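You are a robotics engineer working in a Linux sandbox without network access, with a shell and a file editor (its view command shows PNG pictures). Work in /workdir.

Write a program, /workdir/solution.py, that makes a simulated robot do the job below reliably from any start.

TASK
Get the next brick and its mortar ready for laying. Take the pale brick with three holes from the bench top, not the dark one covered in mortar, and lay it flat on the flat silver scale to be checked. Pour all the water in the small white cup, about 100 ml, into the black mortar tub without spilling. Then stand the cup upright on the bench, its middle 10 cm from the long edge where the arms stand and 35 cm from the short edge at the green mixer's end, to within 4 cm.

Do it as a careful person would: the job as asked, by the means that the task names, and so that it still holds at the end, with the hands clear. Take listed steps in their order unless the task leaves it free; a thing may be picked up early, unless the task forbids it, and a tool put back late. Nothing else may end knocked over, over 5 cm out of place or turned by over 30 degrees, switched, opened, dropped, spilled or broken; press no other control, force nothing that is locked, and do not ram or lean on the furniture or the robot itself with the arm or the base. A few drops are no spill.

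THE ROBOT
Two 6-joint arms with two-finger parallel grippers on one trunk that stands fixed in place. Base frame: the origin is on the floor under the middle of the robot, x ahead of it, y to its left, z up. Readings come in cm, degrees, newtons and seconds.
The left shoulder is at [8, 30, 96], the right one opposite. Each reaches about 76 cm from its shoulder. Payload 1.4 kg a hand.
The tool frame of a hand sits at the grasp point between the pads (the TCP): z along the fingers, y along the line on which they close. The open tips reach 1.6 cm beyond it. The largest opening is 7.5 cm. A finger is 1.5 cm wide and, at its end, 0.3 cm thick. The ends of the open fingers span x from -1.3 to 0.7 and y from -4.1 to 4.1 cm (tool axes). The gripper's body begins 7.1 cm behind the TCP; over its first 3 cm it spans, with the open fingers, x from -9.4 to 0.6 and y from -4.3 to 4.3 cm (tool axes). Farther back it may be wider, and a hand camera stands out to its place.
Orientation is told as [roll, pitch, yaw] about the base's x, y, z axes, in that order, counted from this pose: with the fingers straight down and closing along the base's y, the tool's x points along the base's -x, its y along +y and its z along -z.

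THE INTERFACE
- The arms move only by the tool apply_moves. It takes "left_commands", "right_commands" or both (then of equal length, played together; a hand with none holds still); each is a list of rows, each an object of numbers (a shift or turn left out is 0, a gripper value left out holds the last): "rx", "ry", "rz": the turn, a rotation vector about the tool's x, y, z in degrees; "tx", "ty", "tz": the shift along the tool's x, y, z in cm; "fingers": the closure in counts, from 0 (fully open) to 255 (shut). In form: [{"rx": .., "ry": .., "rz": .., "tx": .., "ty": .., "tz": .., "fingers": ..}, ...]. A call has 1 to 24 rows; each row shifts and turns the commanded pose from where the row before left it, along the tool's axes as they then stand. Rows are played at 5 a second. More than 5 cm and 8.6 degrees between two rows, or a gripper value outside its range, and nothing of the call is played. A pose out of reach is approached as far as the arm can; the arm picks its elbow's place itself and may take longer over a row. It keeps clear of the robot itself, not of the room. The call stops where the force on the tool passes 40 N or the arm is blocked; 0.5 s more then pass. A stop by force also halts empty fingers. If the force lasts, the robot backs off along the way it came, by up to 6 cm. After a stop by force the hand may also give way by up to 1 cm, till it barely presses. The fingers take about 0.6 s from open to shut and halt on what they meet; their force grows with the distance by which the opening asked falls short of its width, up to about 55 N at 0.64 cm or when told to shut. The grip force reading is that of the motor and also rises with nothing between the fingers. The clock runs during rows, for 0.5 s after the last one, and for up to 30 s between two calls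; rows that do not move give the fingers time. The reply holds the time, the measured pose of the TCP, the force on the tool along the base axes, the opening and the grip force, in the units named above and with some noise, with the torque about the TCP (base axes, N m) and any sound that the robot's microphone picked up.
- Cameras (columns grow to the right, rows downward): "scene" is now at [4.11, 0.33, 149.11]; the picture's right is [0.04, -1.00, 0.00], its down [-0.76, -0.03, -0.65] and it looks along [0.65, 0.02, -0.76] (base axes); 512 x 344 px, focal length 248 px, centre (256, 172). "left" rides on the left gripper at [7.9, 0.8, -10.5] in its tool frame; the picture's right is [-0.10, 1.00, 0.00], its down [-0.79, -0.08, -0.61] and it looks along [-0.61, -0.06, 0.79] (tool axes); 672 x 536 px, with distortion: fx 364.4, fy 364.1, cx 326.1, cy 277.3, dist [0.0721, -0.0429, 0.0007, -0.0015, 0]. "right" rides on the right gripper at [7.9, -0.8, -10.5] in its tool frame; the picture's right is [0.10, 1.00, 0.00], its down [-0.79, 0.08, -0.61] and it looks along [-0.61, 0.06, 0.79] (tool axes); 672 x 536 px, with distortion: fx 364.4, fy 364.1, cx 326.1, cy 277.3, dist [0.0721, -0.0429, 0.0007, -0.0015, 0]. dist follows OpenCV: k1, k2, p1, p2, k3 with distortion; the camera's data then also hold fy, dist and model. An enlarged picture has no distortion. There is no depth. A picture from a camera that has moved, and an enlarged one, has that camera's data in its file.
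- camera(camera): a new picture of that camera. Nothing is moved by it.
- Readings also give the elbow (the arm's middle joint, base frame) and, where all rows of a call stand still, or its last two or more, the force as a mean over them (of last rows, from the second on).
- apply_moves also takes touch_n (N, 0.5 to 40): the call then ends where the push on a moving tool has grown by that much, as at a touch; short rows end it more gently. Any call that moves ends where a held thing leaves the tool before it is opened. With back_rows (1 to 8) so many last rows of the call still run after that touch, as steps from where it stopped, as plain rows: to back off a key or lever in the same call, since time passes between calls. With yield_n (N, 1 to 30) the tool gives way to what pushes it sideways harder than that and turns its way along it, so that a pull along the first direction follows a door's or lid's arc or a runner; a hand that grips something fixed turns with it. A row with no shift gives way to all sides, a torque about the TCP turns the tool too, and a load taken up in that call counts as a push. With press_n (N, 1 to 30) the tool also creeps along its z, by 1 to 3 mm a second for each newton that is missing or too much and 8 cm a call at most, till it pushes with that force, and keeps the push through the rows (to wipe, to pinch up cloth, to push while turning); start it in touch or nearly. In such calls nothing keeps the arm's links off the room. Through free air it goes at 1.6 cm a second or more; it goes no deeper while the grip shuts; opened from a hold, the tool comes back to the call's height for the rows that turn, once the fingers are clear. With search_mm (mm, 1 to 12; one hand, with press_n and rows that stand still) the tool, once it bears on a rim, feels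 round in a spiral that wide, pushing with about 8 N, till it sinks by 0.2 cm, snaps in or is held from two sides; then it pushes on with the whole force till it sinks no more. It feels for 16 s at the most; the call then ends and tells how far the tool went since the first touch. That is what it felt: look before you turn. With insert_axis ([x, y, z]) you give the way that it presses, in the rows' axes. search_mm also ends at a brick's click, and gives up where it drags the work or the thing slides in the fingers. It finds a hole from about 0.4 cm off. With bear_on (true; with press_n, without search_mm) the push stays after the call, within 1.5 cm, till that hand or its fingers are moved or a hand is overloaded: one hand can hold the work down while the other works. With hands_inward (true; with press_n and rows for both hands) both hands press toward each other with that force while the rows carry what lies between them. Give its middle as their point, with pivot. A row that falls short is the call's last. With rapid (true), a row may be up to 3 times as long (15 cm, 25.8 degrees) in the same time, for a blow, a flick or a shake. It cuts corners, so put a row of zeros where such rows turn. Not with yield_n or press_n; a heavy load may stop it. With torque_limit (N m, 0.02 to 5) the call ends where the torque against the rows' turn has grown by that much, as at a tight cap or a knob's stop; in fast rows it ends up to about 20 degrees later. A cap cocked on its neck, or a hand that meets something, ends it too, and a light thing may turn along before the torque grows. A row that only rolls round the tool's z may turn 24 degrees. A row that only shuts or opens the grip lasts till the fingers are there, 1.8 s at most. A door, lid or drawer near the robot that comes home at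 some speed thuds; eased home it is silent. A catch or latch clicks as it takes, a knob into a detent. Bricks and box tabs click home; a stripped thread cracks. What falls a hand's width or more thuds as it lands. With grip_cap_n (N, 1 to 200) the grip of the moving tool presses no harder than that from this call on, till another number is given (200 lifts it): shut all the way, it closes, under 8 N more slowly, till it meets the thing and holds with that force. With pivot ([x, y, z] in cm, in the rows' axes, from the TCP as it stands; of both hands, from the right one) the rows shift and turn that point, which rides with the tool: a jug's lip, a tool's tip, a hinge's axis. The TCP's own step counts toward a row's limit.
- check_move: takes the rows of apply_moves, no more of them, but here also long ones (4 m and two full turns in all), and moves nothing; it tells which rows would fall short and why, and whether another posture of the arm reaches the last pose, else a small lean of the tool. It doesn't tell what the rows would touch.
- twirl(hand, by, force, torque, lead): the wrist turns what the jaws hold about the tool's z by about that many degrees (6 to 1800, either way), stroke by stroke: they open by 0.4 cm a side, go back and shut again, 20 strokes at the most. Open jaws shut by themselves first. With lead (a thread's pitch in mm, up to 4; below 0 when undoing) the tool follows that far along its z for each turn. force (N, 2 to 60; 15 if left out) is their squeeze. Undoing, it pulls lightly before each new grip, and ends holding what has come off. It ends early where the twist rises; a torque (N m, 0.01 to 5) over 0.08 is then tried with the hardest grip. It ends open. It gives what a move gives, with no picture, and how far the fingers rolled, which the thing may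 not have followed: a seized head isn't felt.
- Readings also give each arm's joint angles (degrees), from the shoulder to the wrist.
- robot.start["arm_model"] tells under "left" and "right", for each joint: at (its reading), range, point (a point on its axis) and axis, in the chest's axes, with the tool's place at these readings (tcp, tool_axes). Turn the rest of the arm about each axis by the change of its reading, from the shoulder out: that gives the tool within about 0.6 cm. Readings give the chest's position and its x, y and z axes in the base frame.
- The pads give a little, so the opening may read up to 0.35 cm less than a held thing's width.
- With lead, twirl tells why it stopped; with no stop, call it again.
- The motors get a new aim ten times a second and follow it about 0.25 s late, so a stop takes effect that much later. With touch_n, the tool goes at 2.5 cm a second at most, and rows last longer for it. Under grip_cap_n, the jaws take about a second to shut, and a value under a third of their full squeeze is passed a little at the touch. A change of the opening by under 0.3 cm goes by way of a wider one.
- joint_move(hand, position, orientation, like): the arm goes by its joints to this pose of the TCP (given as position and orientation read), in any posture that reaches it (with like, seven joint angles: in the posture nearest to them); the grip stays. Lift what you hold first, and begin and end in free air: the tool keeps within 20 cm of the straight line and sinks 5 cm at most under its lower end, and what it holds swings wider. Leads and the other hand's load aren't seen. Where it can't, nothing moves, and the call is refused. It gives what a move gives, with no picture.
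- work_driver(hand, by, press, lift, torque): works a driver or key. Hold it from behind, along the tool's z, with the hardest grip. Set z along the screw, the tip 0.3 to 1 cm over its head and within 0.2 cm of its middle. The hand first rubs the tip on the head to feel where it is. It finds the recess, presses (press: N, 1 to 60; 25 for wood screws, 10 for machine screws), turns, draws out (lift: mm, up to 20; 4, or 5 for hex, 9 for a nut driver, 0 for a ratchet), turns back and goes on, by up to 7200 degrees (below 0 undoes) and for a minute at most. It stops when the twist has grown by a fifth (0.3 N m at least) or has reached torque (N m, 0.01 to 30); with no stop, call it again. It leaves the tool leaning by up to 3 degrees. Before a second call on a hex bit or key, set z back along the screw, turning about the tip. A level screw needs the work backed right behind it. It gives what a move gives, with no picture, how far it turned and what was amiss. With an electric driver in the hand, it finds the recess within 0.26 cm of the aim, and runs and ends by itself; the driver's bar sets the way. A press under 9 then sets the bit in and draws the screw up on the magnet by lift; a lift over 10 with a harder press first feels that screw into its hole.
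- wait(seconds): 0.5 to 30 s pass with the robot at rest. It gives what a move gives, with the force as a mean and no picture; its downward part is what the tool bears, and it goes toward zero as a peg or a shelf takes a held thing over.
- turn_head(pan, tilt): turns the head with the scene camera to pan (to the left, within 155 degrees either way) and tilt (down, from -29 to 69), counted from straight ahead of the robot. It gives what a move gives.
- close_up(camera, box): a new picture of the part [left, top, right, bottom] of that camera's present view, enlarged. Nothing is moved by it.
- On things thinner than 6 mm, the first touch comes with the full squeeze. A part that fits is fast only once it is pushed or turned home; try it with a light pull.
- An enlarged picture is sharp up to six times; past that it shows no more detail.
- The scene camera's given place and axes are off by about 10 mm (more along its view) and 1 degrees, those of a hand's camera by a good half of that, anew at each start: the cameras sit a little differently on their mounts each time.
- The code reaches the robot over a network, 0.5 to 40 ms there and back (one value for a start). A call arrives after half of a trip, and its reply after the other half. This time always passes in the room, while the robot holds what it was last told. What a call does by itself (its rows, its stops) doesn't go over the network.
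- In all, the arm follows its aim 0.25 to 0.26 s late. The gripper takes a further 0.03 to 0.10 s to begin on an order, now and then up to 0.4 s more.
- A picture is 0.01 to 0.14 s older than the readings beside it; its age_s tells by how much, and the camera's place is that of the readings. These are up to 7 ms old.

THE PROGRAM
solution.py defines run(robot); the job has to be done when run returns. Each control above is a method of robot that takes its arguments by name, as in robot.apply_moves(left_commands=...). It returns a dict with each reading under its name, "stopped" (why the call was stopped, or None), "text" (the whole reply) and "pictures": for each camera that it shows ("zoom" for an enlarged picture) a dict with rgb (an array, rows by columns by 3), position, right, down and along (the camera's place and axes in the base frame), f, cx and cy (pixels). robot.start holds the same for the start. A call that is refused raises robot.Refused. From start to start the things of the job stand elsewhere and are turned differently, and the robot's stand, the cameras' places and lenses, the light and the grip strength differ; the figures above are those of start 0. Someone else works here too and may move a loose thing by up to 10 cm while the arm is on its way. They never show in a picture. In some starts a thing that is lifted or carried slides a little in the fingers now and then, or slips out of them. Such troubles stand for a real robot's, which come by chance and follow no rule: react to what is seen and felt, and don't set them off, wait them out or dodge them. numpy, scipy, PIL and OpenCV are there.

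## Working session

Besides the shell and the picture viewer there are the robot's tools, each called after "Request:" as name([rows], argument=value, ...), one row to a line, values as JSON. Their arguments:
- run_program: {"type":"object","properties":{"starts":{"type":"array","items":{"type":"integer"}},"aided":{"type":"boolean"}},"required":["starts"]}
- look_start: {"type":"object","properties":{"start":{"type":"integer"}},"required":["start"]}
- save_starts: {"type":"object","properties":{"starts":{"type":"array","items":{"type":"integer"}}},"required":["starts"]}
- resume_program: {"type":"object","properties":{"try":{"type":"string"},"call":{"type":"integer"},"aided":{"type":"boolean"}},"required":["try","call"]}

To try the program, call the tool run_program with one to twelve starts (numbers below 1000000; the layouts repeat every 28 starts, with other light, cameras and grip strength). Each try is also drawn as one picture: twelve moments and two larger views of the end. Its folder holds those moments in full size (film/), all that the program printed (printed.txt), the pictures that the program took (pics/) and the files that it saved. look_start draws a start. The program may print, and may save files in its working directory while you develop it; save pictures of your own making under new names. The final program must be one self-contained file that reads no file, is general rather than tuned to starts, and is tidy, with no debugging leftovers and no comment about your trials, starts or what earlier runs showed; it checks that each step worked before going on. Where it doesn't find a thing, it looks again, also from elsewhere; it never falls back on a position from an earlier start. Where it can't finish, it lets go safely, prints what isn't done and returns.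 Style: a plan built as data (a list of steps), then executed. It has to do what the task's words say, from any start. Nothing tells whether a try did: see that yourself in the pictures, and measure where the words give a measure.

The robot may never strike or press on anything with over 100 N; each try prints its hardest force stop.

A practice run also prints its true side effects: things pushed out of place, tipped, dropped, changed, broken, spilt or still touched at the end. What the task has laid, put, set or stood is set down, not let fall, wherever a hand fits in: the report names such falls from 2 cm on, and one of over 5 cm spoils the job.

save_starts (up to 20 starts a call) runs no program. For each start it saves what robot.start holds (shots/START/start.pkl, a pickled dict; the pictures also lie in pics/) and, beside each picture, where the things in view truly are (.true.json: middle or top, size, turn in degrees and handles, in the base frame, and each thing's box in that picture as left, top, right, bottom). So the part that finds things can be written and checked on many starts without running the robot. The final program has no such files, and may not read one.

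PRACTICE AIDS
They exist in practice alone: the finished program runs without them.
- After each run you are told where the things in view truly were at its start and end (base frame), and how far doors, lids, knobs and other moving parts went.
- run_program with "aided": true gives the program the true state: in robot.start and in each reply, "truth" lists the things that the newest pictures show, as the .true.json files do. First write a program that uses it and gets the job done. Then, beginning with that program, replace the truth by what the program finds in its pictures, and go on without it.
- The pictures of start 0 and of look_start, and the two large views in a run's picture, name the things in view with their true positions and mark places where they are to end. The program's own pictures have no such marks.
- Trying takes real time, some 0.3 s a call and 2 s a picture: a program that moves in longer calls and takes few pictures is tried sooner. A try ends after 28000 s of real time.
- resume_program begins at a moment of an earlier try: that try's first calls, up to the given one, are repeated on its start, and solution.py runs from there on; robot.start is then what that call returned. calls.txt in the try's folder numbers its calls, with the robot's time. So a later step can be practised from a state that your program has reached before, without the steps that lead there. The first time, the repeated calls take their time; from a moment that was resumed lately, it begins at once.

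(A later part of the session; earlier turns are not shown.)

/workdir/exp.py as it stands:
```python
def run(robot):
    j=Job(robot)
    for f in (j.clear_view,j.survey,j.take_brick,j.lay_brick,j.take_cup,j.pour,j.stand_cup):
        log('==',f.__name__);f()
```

```bash
cd /workdir; d=$(ls -d runs/* | tail -1); sed -n '/calib/,$p' $d/log.txt | sed 's/  */ /g' | cut -c1-180
```

```text
calib 19 0.47474102410699487 [-0.37 0.06 -0.87] [ 0.43 -0.2 0. ]
 find corner 0.68 [38.34 54.92 88. ] yaw -0.1 up [0. 0.]
 find corner 0.73 [37.57 54.88 88. ] yaw -0.0 up [0. 0.]
 find tub 0.95 [60.01 12.7 87.96] yaw 0.0 up [0. 0.]
 find cup 0.92 [43.2 12.14 88.67] yaw 0.0 up [0. 0.]
 find scale 0.95 [56.1 -7.33 87.89] yaw 0.0 up [0. 0.]
 find brick 0.86 [ 58.94 -31.4 87.95] yaw 114.2 up [0. 0.]
== take_brick
 mv r 42.9 p [ 56.02 -29.92 100.72] err [-0.14 -0.18 0.33] dq [-0. -0.7 0.4 -0.1 -0.6 -0.4] F [-3.1, 0.8, -1.7] gap 7.47 0.0 
 find fingers 0.93 [ 56.32 -29.66 101.04] yaw -156.0 up [28.3 11.5]
 find brick 0.76 [ 59.11 -31.11 88.22] yaw 111.9 up [-1.3 -1.7]
 tool in thing [ 2.5 2.03 12.53] lean 30.3 roll -1.5
 mv r 45.7 p [ 57.04 -29.37 95.95] err [-0. -0.11 -0.51] dq [-0.1 0.6 -0. 0.1 -0.1 0.2] F [7.8, -1.0, 2.7] gap 4.3 0.0 
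 find brick 0.60 [ 59.06 -31.19 88.25] yaw 111.8 up [-1.6 -1.8]
 tool in thing [2.58 0.92 7.69] lean 31.1 roll 0.1
 mv r 47.8 p [ 57.35 -29.15 94.8 ] err [ 0.02 -0.11 -0.55] dq [-0.1 0.8 -0.3 0.3 -0.1 0.2] F [4.2, -1.0, 1.2] gap 4.3 0.1 
 mv r 49.3 p [ 57.61 -29.02 94.3 ] err [ 0.04 -0.1 0.07] dq [-0.1 0.3 -0.7 0.6 0. 0. ] F [4.3, -1.0, 1.3] gap 4.3 0.0 
 mv r 51.0 p [ 57.69 -28.92 93.52] err [ 0.01 -0.06 0.49] dq [-0.1 -0.6 0.1 -0.1 0.2 -0. ] F [1.5, -0.7, 1.3] gap 4.3 0.0 
 find brick 0.59 [ 58.91 -31.2 88.19] yaw 111.7 up [-1.5 -2. ]
 tool in thing [2.69 0.09 5.28] lean 32.7 roll -0.4
 mv r 53.1 p [ 57.7 -28.95 93.49] err [ 0.02 -0.09 0.46] dq [-0.1 -0.6 0.1 -0.1 -0.1 0. ] F [-2.0, -1.3, 0.1] gap 2.2 55.4 
 mv r 56.6 p [ 55.87 -28.87 95.67] err [-3.46 0.16 -8.71] dq [-0. 5.7 4.2 6.5 0.1 -0.6] F [0.5, 0.6, -16.2] gap 2.21 55.1 
 TRUE brick [56.7, -31.3, 92.5] yaw 115.0 tilt 5 z [89.0, 96.0]
 find brick 0.58 [ 56.82 -31.12 90.24] yaw 112.5 up [ 2.6 -2. ]
 tool in thing [2.7 0.16 5.3 ] lean 31.4 roll -0.1
 mv r 59.5 p [ 57.26 -28.91 96.57] err [-3.9 0.2 -9.63] dq [-0. 5.7 4.2 8.7 0.2 -0.9] F [-3.3, 0.2, -17.7] gap 2.21 55.1 
 TRUE brick [58.2, -31.4, 93.4] yaw 114.0 tilt 2 z [90.3, 96.5]
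== lay_brick
 mv r 64.1 p [53.29 -8.97 96.58] err [-2.75 -4.1 -8.27] dq [-2. 4.6 3.8 9.3 -2. 0.3] F [-4.4, -7.0, -14.7] gap 2.21 54.5 
 TRUE brick [54.6, -12.3, 93.7] yaw 118.0 tilt 9 z [89.5, 98.0]
 find brick 0.60 [ 54.3 -11.72 91.45] yaw 114.8 up [2.2 4.7]
 tool in thing [2.61 0.13 5.3 ] lean 32.0 roll 0.2
 find scale 0.35 [ 45. -16.66 88.34] yaw 90.3 up [0. 0.]
 mv r 68.0 p [53.34 -7.8 94.88] err [-3.02 -3.09 -7.74] dq [-1.4 5.6 1. 10.6 -0.2 -0. ] F [9.7, 0.1, -5.7] gap 2.21 55.0 
 TRUE brick [54.6, -11.0, 91.9] yaw 119.0 tilt 7 z [88.0, 95.8]
 mv r 71.1 p [53.11 -7.96 93.94] err [-1.42 -2.95 -1.3 ] dq [-2.1 -0. 0.7 5.8 -0.5 -0.3] F [-0.8, -7.2, 0.5] gap 2.23 54.9 
 TRUE brick [54.4, -11.1, 91.1] yaw 118.0 tilt 3 z [88.0, 94.2]
 mv r 72.6 p [53.2 -8.47 93.94] err [-1.33 -3.46 -1.3 ] dq [-1.9 0. 0.5 6.3 -2.6 0.6] F [-4.2, -8.0, -0.4] gap 4.2 0.2 
 TRUE brick [54.4, -11.0, 90.8] yaw 118.0 tilt 0 z [88.0, 93.7]
 mv r 74.8 p [53.61 -5.86 99.1 ] err [ 0.19 -0.21 -0.97] dq [-0.1 1. 0.2 -0.2 -0.5 0.2] F [0.6, -0.5, -1.9] gap 4.22 0.1 
 mv r 79.3 p [ 22.23 -60.15 104.01] err [ 0.27 -0.14 0.01] dq [ 0.3 0.5 -0.5 0. -0. 0.2] F [3.4, -5.7, 4.6] gap 7.51 0.0 
 find brick 0.29 [ 59.52 -20.47 87.63] yaw 115.8 up [0. 0.]
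 find brick 0.46 [52.17 -6.29 87.72] yaw 118.1 up [0. 0.]
 find brick 0.84 [ 54.37 -10.91 88.02] yaw 117.9 up [0. 0.]
== take_cup
 find cup 0.88 [42.21 13.85 88.53] yaw 0.0 up [0. 0.]
 find tub 0.92 [60.26 25.98 87.98] yaw 0.0 up [0. 0.]
 mv l 87.7 p [ 35.77 17.12 102.09] err [0.06 0.11 0.09] dq [ 0.3 0.5 -0.9 1. -0.1 -0. ] F [2.8, 0.0, 2.5] gap 7.49 0.1 
 find fingers 0.91 [ 36.4 17.26 101.88] yaw 156.7 up [ 34.8 -15.1]
 find cup 0.80 [43.14 13.55 87.95] yaw -29.2 up [-1.3 -0.4]
 tool in thing [-7.92 0.53 14.28] lean 40.3 roll -1.0
 mv l 90.5 p [37.81 15.84 96.88] err [0.03 0.09 0.08] dq [ 0.2 0. -0.4 0.6 -0.1 0. ] F [0.5, 0.2, 2.3] gap 7.49 0.0 
 find cup 0.80 [42.98 13.69 88.21] yaw -23.6 up [-1.4 -0.6]
 tool in thing [-5.44 0.06 8.78] lean 59.7 roll -0.3
 mv l 92.8 p [40.13 14.82 95. ] err [-0.45 0.23 -0.26] dq [ 0.1 -0.8 0.7 0.8 -0.1 0.2] F [-3.2, 1.1, -0.6] gap 7.49 0.1 
 find cup 0.85 [42.9 13.71 88.2 ] yaw -23.7 up [-1.7 -0.6]
 tool in thing [-2.82 0.06 6.87] lean 59.1 roll -0.4
 mv l 94.7 p [40.66 14.51 95.47] err [-0.26 0.13 -0.02] dq [ 0. -0.7 0.4 0.4 0. 0.3] F [-1.7, 1.6, 0.6] gap 7.49 0.0 
 find cup 0.87 [42.89 13.71 88.21] yaw -23.7 up [-1.8 -0.7]
 tool in thing [-2.18 0.01 7.31] lean 60.4 roll -0.1
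 mv l 97.1 p [42.6 13.67 93.78] err [-0.37 0.16 -0.15] dq [ 0.1 -0.6 0.5 0.7 -0.1 0.3] F [-2.5, 1.6, 0.4] gap 7.49 0.1 
 mv l 98.4 p [42.81 13.54 93.97] err [-0.26 0.05 -0.1 ] dq [-0. -0.4 0.3 0.5 -0.1 0.2] F [-3.0, 1.5, 0.1] gap 7.49 0.0 
 mv l 101.8 p [42.9 13.58 94.07] err [-0.17 0.09 0. ] dq [ 0. -0.4 0.3 0.3 -0. 0. ] F [-2.5, 1.4, -0.4] gap 6.06 17.0 
 find cup 0.85 [42.94 13.79 88.23] yaw -23.7 up [-2. -1.2]
 tool in thing [ 0.19 -0.01 5.84] lean 60.4 roll -0.3
 mv l 105.3 p [ 42.73 13.7 104. ] err [-0.34 0.21 -1.57] dq [ 0.1 0.9 0.7 1.2 -0. -0. ] F [1.0, -0.5, -5.6] gap 6.13 17.0 
 TRUE cup [43.3, 13.7, 101.1] yaw -74.0 tilt 13 z [95.9, 106.2]
 find cup 0.38 [42.63 14.07 99.66] yaw -23.6 up [ 0.4 -2.2]
```

```bash
cd /workdir; wc -l src/*.py exp.py; cat src/a_core.py src/b_arm.py
```

```text
   89 src/a_core.py
  150 src/b_arm.py
  281 src/c_view.py
   62 src/core0.py
  188 src/d_plan.py
   34 src/dev.py
  227 src/e_job.py
    4 exp.py
 1035 total
"""Lay the pale brick on the scale, pour the cup into the mortar tub, stand the cup at its place.

Lengths are in cm and angles in degrees. A pose is a 4x4 matrix in the base frame; the pose of
a thing has its origin in the middle of its underside.
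"""
from collections import namedtuple
from itertools import product

import cv2
import numpy as np
from scipy.optimize import least_squares
from scipy.spatial.transform import Rotation

# ---------------------------------------------------------------------------------- geometry

X, Y, Z = np.eye(3)
FINGERS_DOWN = np.diag([-1.0, 1.0, -1.0])


def turn(vector):
    """Rotation matrix of a rotation vector."""
    return cv2.Rodrigues(np.radians(np.asarray(vector, float)))[0]


def turn_vector(matrix):
    return Rotation.from_matrix(matrix[:3, :3]).as_rotvec(degrees=True)


def pose(position=(0, 0, 0), axes=np.eye(3)):
    result = np.eye(4)
    result[:3, :3], result[:3, 3] = axes, position
    return result


def level_pose(position, yaw=0.0):
    return pose(position, turn(Z * yaw))


def hand_pose(position, yaw, lean):
    """Fingers down, then leant by `lean` toward the heading `yaw`."""
    return pose(position, turn(Z * yaw) @ turn(Y * -lean) @ FINGERS_DOWN)


def inverse(frame):
    return pose(-frame[:3, :3].T @ frame[:3, 3], frame[:3, :3].T)


def place(frame, points=(0, 0, 0)):
    """Where points given in `frame` lie."""
    return np.asarray(points, float) @ frame[:3, :3].T + frame[:3, 3]


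def shifted(frame, by):
    return pose(by) @ frame


def between(a, b, share):
    return pose(place(a) + share * (place(b) - place(a)),
                a[:3, :3] @ turn(share * turn_vector(inverse(a) @ b)))


def length(vectors):
    return np.linalg.norm(vectors, axis=-1)


def heading(vector):
    return np.degrees(np.arctan2(vector[1], vector[0]))


def tilt_of(frame):
    return np.degrees(np.arccos(np.clip(frame[2, 2], -1, 1)))


def wrapped(angle, period=360):
    return (angle + period / 2) % period - period / 2


def grid(*axes):
    return np.stack(np.meshgrid(*axes, indexing="ij"), -1).reshape(-1, len(axes))


def around(reach, step):
    return np.arange(-reach, reach + step / 2, step)


class Setback(Exception):
    """A step did not work out; it may be tried again."""


# -------------------------------------------------------------------------------------- arms

OPEN = 7.5
STIFFNESS = np.array([160, 160, 160, 60, 18, 18])   # N cm per degree, shoulder to wrist
Load = namedtuple("Load", "weight centre")          # newtons, at a point of the tool frame
NO_LOAD = Load(0.0, np.zeros(3))


class Arm:
    """Kinematics and motion of one arm.

    A posture is (swing, shoulder, elbow, wrist pitch, wrist tilt, roll), counted alike for both
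    arms from the stretched, upright arm. `aim` follows the pose that the motors were told; the
    soft joints leave the tool short of it, the more so under a load.
    """

    def __init__(self, robot, side):
        self.robot, self.side, self.reply = robot, side, robot.start
        self.outward = 1 if side == "left" else -1
        model = robot.start["arm_model"][side]
        points, axes = np.array(model["point"]), np.array(model["axis"])
        wrist = points[5] + axes[5] * ((points[6] - points[5]) @ axes[5])
        self.root = np.append(points[0, :2], points[1, 2]) + robot.start["chest position"]
        self.offset = length((points[1] - points[0])[:2])
        self.links = length(np.diff([points[1], points[3], points[4], wrist], axis=0))
        self.wrist = self.pose[:3, :3].T @ (wrist - model["tcp"])
        self.aim, self.load = self.pose, NO_LOAD

    @property
    def pose(self):
        angles = self.reply[self.side + "_orientation"]
        axes = Rotation.from_euler("xyz", angles, degrees=True).as_matrix() @ FINGERS_DOWN
        return pose(self.reply[self.side + "_position"], axes)

    @property
    def gap(self):
        return self.reply[self.side + "_finger_gap"]

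    def posture(self, tool):
        """The posture for a tool pose; out of reach, the stretched arm that points to it."""
        wrist = place(tool, self.wrist) - self.root
        swing = heading(wrist)
        rest = turn(Z * -swing) @ tool[:3, :3] @ FINGERS_DOWN
        pitch = np.pi + np.arctan2(rest[0, 2], rest[2, 2])
        tilt, roll = -np.arcsin(np.clip(rest[1, 2], -1, 1)), np.arctan2(rest[1, 0], rest[1, 1])
        upper, fore, last = self.links
        out = length(wrist[:2]) - self.offset - last * np.sin(pitch)
        up = wrist[2] - last * np.cos(pitch)
        elbow = np.arccos(np.clip((out**2 + up**2 - upper**2 - fore**2) / (2 * upper * fore), -1, 1))
        shoulder = np.arctan2(out, up) - np.arctan2(fore * np.sin(elbow), upper + fore * np.cos(elbow))
        return np.append(swing, np.degrees([shoulder, elbow, pitch - shoulder - elbow, tilt, roll]))

    def chain(self, posture):
        """The tool pose of a posture, with a point on each joint's axis and these axes."""
        axes, point = np.eye(3), self.root
        steps = [X * self.offset, *np.outer(self.links, Z), np.zeros(3), np.zeros(3)]
        joints, directions = [], []
        for angle, axis, step in zip(posture, (Z, Y, Y, Y, -X, -Z), steps):
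            joints.append(point)
            directions.append(axes @ axis)
            axes = axes @ turn(axis * angle)
            point = point + axes @ step
        return pose(point - axes @ self.wrist, axes), np.array(joints), np.array(directions)

    def sag(self, posture, load):
        """How far each joint gives under a load."""
        tool, joints, directions = self.chain(posture)
        moments = np.cross(place(tool, load.centre) - joints, -load.weight * Z)
        return np.sum(moments * directions, axis=1) / STIFFNESS

    def braced(self, tool, load):
        """The posture to ask for so that the loaded tool comes to this pose."""
        posture = self.posture(tool)
        return posture - self.sag(posture, load) if load.weight else posture

    def leeway(self, tool, load=NO_LOAD):
        """Degrees left to the nearest joint stop or to a nearly stretched elbow."""
        posture = self.braced(tool, load)
        return min((posture - (-100, -60, 18, -86, -86, -116)).min(),
                   ((100, 100, 155, 86, 86, 116) - posture).min())

    def spheres(self, tool, gap=OPEN):
        """Centres and radii of spheres that cover fingers, hand, camera and arm."""
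        half = gap / 2
        hand = [(8.8, 0.8 * self.outward, -11.7, 2.3), (3, 0, -12.5, 2), (-4.3, 0, -13, 3.6)]
        for side in (-1, 1):
            hand += [(-0.1, side * (half + 0.2), 0.8, 0.8), (-0.7, side * (half + 0.4), -1.5, 1.4),
                     (-1.8, side * (half + 0.8), -4.6, 2.4), (-2.2, side * 3, -8.7, 3),
                     (-6.4, side * 3, -8.7, 3)]
        hand = np.array(hand)
        joints = self.chain(self.posture(tool))[1]
        limb = np.vstack([np.linspace(joints[1], joints[2], 6), np.linspace(joints[2], joints[3], 7),
                          joints[4]])
        return np.vstack([place(tool, hand[:, :3]), limb]), np.append(hand[:, 3], [4.5] * len(limb))

    def follow(self, aims, gap=None, **options):
        """Send the aim through these poses, one a row."""
        for first in range(0, len(aims), 24):
            rows = []
            for aim in aims[first:first + 24]:
                step, self.aim = inverse(self.aim) @ aim, aim
                numbers = map(float, [*place(step), *turn_vector(step)])
                rows.append(dict(zip(("tx", "ty", "tz", "rx", "ry", "rz"), numbers)))
                if gap is not None:
                    rows[-1]["fingers"] = round(255 * (1 - gap / OPEN))
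            self.reply = self.robot.apply_moves(**{self.side + "_commands": rows}, **options)
            short = [text for name, text in self.reply.items() if "out of reach" in name]
            if self.reply["stopped"] or short:
                self.aim = self.chain(self.braced(self.pose, self.load))[0]
                raise Setback(f"the {self.side} arm stopped: {self.reply['stopped'] or short[0]}")

    def trace(self, path, speed=12.0, spin=35.0, gap=None):
        """Ease the aim along `path`, a function from 0..1 to poses, within these top speeds."""
        shares = np.linspace(0, 1, 41)
        probes = [path(share) for share in shares]
        steps = [inverse(a) @ b for a, b in zip(probes, probes[1:])]
        times = np.cumsum([0] + [max(length(place(step)) / speed, length(turn_vector(step)) / spin, 1e-6)
                                 for step in steps])
        count = int(5 * times[-1]) + 4
        pace = np.minimum(np.minimum(np.arange(count), np.arange(count)[::-1]) + 1, 4)
        moments = np.cumsum(pace) / pace.sum() * times[-1]
        self.follow([path(share) for share in np.interp(moments, times, shares)], gap)

    def aim_for(self, tool):
        return self.chain(self.braced(tool, self.load))[0]

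    def swing(self, tool, **how):
        """Go to a pose with all joints turning evenly."""
        start, end = self.posture(self.aim), self.braced(tool, self.load)
        self.trace(lambda share: self.chain(start + share * (end - start))[0], **how)

    def slide(self, aim, **how):
        """Take the aim to a pose in a straight line."""
        start = self.aim
        self.trace(lambda share: between(start, aim, share), **how)

    def correct(self, tool, **how):
        """Move the aim by what the tool, as it is read, lacks to this pose."""
        now = self.pose
        self.slide(pose(place(self.aim) + place(tool) - place(now),
                        tool[:3, :3] @ now[:3, :3].T @ self.aim[:3, :3]), **how)

    def fingers(self, gap, rows=4, **options):
        self.follow([self.aim] * rows, gap, **options)

    def rest_pose(self, swing=62):
        swing *= self.outward
        return hand_pose(self.root + turn(Z * swing) @ (34, 0, 8), swing, 30)
```

```bash
cd /workdir; cat src/c_view.py
```

```text
# ------------------------------------------------------------------------- shapes of the things
# An outline is an array of short strokes, each a pair of points in the thing's own frame. It
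# holds the edges that can be seen from `eye`, a point in that frame.

BENCH_HEIGHT, BENCH_THICKNESS = 88.0, 4.0
BRICK = np.array([19.2, 9.0, 5.6])
HOLE_RADIUS, HOLE_PITCH = 1.62, 5.3
SCALE = np.array([23.05, 19.8, 1.7])
BUTTON, BUTTON_RADIUS = np.array([-8.75, -6.4, 2.0]), 0.9
DISPLAY, DISPLAY_SIZE = np.array([-8.7, 0.0, 1.8]), (2.35, 6.0)
Cone = namedtuple("Cone", "foot rim height")
CUP, TUB = Cone(2.58, 3.23, 8.6), Cone(6.75, 8.1, 9.5)


def strokes(points):
    """A stroke in the middle of each leg of a line through these points."""
    points = np.asarray(points, float)
    middles, legs = (points[1:] + points[:-1]) / 2, np.diff(points, axis=0)
    return np.stack([middles, middles + 0.05 * legs / length(legs)[:, None]], 1)


def line(a, b, count):
    return strokes(np.linspace(a, b, count + 1))


def ring(radius, angles):
    angles = np.radians(angles)
    return radius * np.stack([np.cos(angles), np.sin(angles), 0 * angles], -1)


def arc(centre, radius, count, start=0.0, sweep=360.0):
    angles = start + sweep * (np.arange(count) + 0.5) / count
    points = ring(radius, angles) + centre
    return np.stack([points, points + ring(0.05, angles + 90)], 1)


def corners(size, centre=(0, 0, 0)):
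    return np.array([(1, 1, 0), (-1, 1, 0), (-1, -1, 0), (1, -1, 0)]) * (size[0] / 2, size[1] / 2, 0) + centre


def rectangle(centre, size, spacing, inset=0.0):
    """The four sides, each short of the corners by `inset`."""
    ends, sides = corners(size, centre), []
    for a, b in zip(ends, np.roll(ends, -1, 0)):
        cut = (b - a) * inset / length(b - a)
        sides.append(line(a + cut, b - cut, max(2, round(length(b - a - 2 * cut) / spacing))))
    return sides


def brick_outline(eye):
    top = Z * BRICK[2]
    parts = [arc(top + X * HOLE_PITCH * hole, HOLE_RADIUS, 24) for hole in (-1, 0, 1)]
    parts += rectangle(top, BRICK, 1.2, 0.4)
    for side, outward in zip(rectangle(Z * 0, BRICK, 1.5, 0.4), (Y, -X, -Y, X)):
        if (eye - side[0, 0]) @ outward > 0.15 * length(eye):
            parts.append(side)
    return np.vstack(parts)


def scale_outline(eye):
    return np.vstack([*rectangle(Z * SCALE[2], SCALE, 1.2, 2.5), arc(BUTTON, BUTTON_RADIUS, 14),
                      *rectangle(DISPLAY, DISPLAY_SIZE, 1.0, 0.2)])


def cone_outline(cone, eye):
    radius_at_eye = cone.foot + (cone.rim - cone.foot) * eye[2] / cone.height
    half = np.degrees(np.arccos(min(radius_at_eye / length(eye[:2]), 0.95)))
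    first = heading(eye) - half
    flanks = [line(ring(cone.foot, angle), ring(cone.rim, angle) + Z * cone.height, 14)
              for angle in (first, first + 2 * half)]
    rim = arc(Z * cone.height, cone.rim, 40, first, 360 if eye[2] > cone.height else 2 * half)
    return np.vstack([rim, arc(Z * 0, cone.foot, 14, first, 2 * half), *flanks])


def cup_outline(eye):
    return cone_outline(CUP, eye)


def tub_outline(eye):
    return cone_outline(TUB, eye)


def corner_outline(eye):
    """The bench's front corner at the mixer's end; the top lies toward +x and -y."""
    below = -Z * BENCH_THICKNESS
    return np.vstack([line(X * 0.5, X * 26, 40), line((0.4, -0.5, 0), (0.4, -42, 0), 30),
                      line(below, below - Y * 42, 30), line(Z * 0, below, 6)])


def fingers_outline(eye):
    """The open fingers in the tool frame, as the hand's own camera sees them."""
    inner = [(0.47, 3.75, 1.61), (-0.1, 3.75, 1.62), (-1.02, 3.75, 0.87), (-2.0, 3.75, -0.45),
             (-2.98, 3.75, -2.02), (-3.82, 3.75, -3.29)]
    outer = [(0.68, 4.07, 1.4), (0.68, 4.25, 0.38), (0.68, 4.61, -1.25), (0.68, 5.28, -2.83),
             (0.68, 5.82, -4.1), (0.68, 6.17, -5.11)]
    edges = [np.multiply(edge, (1, side, 1)) for edge, side in product((inner, outer), (1, -1))]
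    return np.vstack([line(a, b, 4) for edge in edges for a, b in zip(edge, edge[1:])])


# ---------------------------------------------------------------------------------- pictures

class View:
    """A picture, freed of distortion, with the pose of its camera."""

    def __init__(self, picture):
        self.focal = np.array([picture["f"], picture.get("fy", picture["f"])])
        self.centre = np.array([picture["cx"], picture["cy"]]) - 0.5
        axes = np.column_stack([picture[name] for name in ("right", "down", "along")])
        self.camera = pose(picture["position"], Rotation.from_matrix(axes).as_matrix())
        rgb = np.ascontiguousarray(picture["rgb"], np.float32)
        if picture.get("dist") is not None:
            matrix = np.vstack([np.column_stack([np.diag(self.focal), self.centre]), Z])
            rgb = cv2.undistort(rgb, matrix, np.asarray(picture["dist"], float))
        self.rgb = cv2.GaussianBlur(rgb, (0, 0), 0.9)
        self.size = np.array(rgb.shape[1::-1])
        self.clear = np.pad(np.ones(self.size[::-1] - 6, np.uint8), 3)
        # Slopes of log brightness and of two colour ratios do not depend on light or colour cast.
        red, green, blue = np.moveaxis(np.log(self.rgb + 25), -1, 0)
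        tones = np.dstack([(red + green + blue) / 3, 1.5 * (red - blue), 1.5 * (red - green)])
        self.slopes = [cv2.Sobel(tones, cv2.CV_32F, *order, scale=1 / 8) for order in ((1, 0), (0, 1))]

    def project(self, points):
        seen = place(inverse(self.camera), points)
        return seen[..., :2] / np.maximum(seen[..., 2:], 0.1) * self.focal + self.centre

    def magnification(self, points):
        """Pixels per cm at these points."""
        return self.focal[0] / np.maximum(place(inverse(self.camera), points)[..., 2], 1)

    def hide(self, centres, radii):
        """Leave out of all matching what these spheres cover."""
        for pixel, radius in zip(self.project(centres), radii * self.magnification(centres)):
            cv2.circle(self.clear, tuple(map(int, pixel)), int(radius), 0, -1)

    def pick(self, image, pixels):
        column, row = np.moveaxis(np.clip(np.rint(pixels).astype(int), 0, self.size - 1), -1, 0)
        return image[row, column]

    def colours(self, points):
        """The colours at those of these points that are in sight."""
        pixels = self.project(points)
        return self.pick(self.rgb, pixels[self.pick(self.clear, pixels) > 0])

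    def drawn(self, outline):
        """Pixels and normals of an outline that is given in the base frame."""
        pixels = self.project(outline)
        along = pixels[..., 1, :] - pixels[..., 0, :]
        along /= length(along)[..., None] + 1e-9
        return pixels[..., 0, :], along[..., ::-1] * (1, -1)

    def grain(self, blur):
        """The direction of the edges around each pixel, as a vector of the doubled angle."""
        sx, sy = self.slopes
        tensor = np.dstack([(sx * sx - sy * sy).sum(2), (2 * sx * sy).sum(2), (sx * sx + sy * sy).sum(2)])
        tensor = cv2.GaussianBlur(tensor, (0, 0), blur)
        return tensor[..., :2] / (tensor[..., 2:] + 0.02**2)

    def agreement(self, grain, outline):
        """How well the picture's edges run along the outline (or each of many), up to 1."""
        pixels, normals = self.drawn(outline)
        nx, ny = np.moveaxis(normals, -1, 0)
        found, clear = self.pick(grain, pixels), self.pick(self.clear, pixels)
        votes = (found[..., 0] * (nx * nx - ny * ny) + found[..., 1] * 2 * nx * ny) * clear
        return votes.sum(-1) / np.maximum(clear.sum(-1), 0.6 * clear.shape[-1])

    def outline(self, shape, frame):
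        return shape(place(inverse(frame) @ self.camera))

    def search(self, shape, guesses, shifts, step, keep=4):
        """The best distinct poses among all the guesses with all the shifts, a grid of this step."""
        grain = self.grain(max(1.0, 0.4 * step * self.magnification(place(guesses[0]))))
        scores = np.full((len(guesses), len(shifts)), -1.0)
        for row, guess in zip(scores, guesses):
            outline = place(guess, self.outline(shape, guess))
            rough = self.agreement(grain, outline[::4] + shifts[:, None, None])
            likely = np.argsort(-rough)[:60]
            row[likely] = self.agreement(grain, outline + shifts[likely, None, None])
        best = []
        for _ in range(keep):
            guess, shift = np.unravel_index(scores.argmax(), scores.shape)
            best.append(shifted(guesses[guess], shifts[shift]))
            alike = [length(turn_vector(inverse(guesses[guess]) @ other)) < 40 for other in guesses]
            scores[np.ix_(alike, length(shifts - shifts[shift]) < 2.5 * step)] = -1
        return best

    def edges(self, pixels, normals, reach):
        """The clearest edge within `reach` pixels along each normal, and a weight for it."""
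        offsets = around(reach, reach / 16)
        spots = (pixels[:, None] + offsets[:, None] * normals[:, None]).astype(np.float32)
        sx, sy = (cv2.remap(slope, spots, None, cv2.INTER_CUBIC) for slope in self.slopes)
        nx, ny = normals.T[:, :, None, None]
        strength = np.maximum(length(sx * nx + sy * ny) - length(sy * nx - sx * ny), 0)
        strength *= np.exp(-0.5 * (offsets / reach) ** 2)
        peak, top = strength.argmax(1), strength.max(1)
        weights = top / (top + 0.02) * self.pick(self.clear, pixels) * (abs(offsets[peak]) < 0.99 * reach)
        return pixels + offsets[peak, None] * normals, weights

    def fit(self, shape, frame, slack, step):
        """Draw a pose onto the picture's edges; returns it with its agreement.

        `slack` tells how freely it may shift along and turn about its own three axes.
        """
        def moved(values):
            change = values * slack
            return frame @ pose(change[:3], turn(change[3:]))

        values, slack = np.zeros(6), np.array(slack, float)
        for reach in np.geomspace(max(4.0, step * self.magnification(place(frame))), 2.5, 5):
            outline = self.outline(shape, moved(values))
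            pixels, normals = self.drawn(place(moved(values), outline))
            targets, weights = self.edges(pixels, normals, reach)

            def misfit(trial):
                gaps = self.project(place(moved(trial), outline[:, 0])) - targets
                gaps = (gaps * normals).sum(1)
                return np.append(weights * gaps / np.sqrt(1 + (2 * gaps / reach) ** 2), 2 * trial)

            values = least_squares(misfit, values, method="lm", max_nfev=60).x
        result = moved(values)
        return result, self.agreement(self.grain(1.0), place(result, self.outline(shape, result)))

    def find(self, shape, guesses, reach, step, slack):
        """The best pose within `reach` (x, y, z) of one of the guesses, with its agreement."""
        shifts = grid(*(around(extent, step) for extent in reach))
        fits = [self.fit(shape, frame, slack, step) for frame in self.search(shape, guesses, shifts, step)]
        return max(fits, key=lambda found: found[1])


class Head:
    """The scene camera, with the error of its mount once that is measured."""

    def __init__(self, robot, arms):
        self.robot, self.arms, self.mount = robot, arms, pose()
        self.wide = View(robot.start["pictures"]["scene"])
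        self.angles = None

    def look(self, point, radius, angles=(-10, 50)):
        """An enlarged view of what lies within `radius` of a point, with the head at these angles."""
        if angles != self.angles:
            self.angles = pan, tilt = angles
            self.robot.turn_head(pan=pan, tilt=tilt)
            self.wide.camera[:3, :3] = turn(Z * pan) @ turn(Y * tilt) @ np.column_stack([-Y, -Z, X])
        size = self.wide.size
        half = np.minimum(radius * self.wide.magnification(point) * size / size[1], size / 2)
        middle = np.clip(self.wide.project(point), half, size - half)
        box = [int(edge) for edge in (*(middle - half), *(middle + half))]
        view = View(self.robot.close_up(camera="scene", box=box)["pictures"]["zoom"])
        view.camera = view.camera @ self.mount
        for arm in self.arms:
            view.hide(*arm.spheres(arm.pose, arm.gap))
        return view

    def calibrate(self, sightings):
        """Find the mount with which all views agree on where the things stand on the bench.

        `sightings` lists (view, shape, pose). Returns the error that is left, in pixels.
        """
        frames = {shape: level_pose((*place(frame)[:2], BENCH_HEIGHT), heading(frame[:, 0]))
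                  for _, shape, frame in sightings}
        marks = []
        for view, shape, frame in sightings:
            outline = view.outline(shape, frame)
            pixels, normals = view.drawn(place(frame, outline))
            marks.append((view, shape, outline[:, 0], normals, *view.edges(pixels, normals, 3)))

        def misfit(values):
            mount, gaps = pose(values[:3], turn(values[3:6])), [0.7 * values[:6]]
            moves = dict(zip(frames, values[6:].reshape(-1, 3)))
            for view, shape, points, normals, targets, weights in marks:
                frame = frames[shape] @ level_pose((*moves[shape][:2], 0), moves[shape][2])
                points = place(view.camera @ inverse(view.camera @ mount) @ frame, points)
                gaps.append(weights * ((view.project(points) - targets) * normals).sum(1))
            return np.concatenate(gaps + [0.2 * values[8::3]])

        best = least_squares(misfit, np.zeros(6 + 3 * len(frames)), loss="soft_l1")
        error = np.sqrt(np.mean(best.fun**2))
        if error < 1:
            self.mount = self.mount @ pose(best.x[:3], turn(best.x[3:6]))
        return error
```

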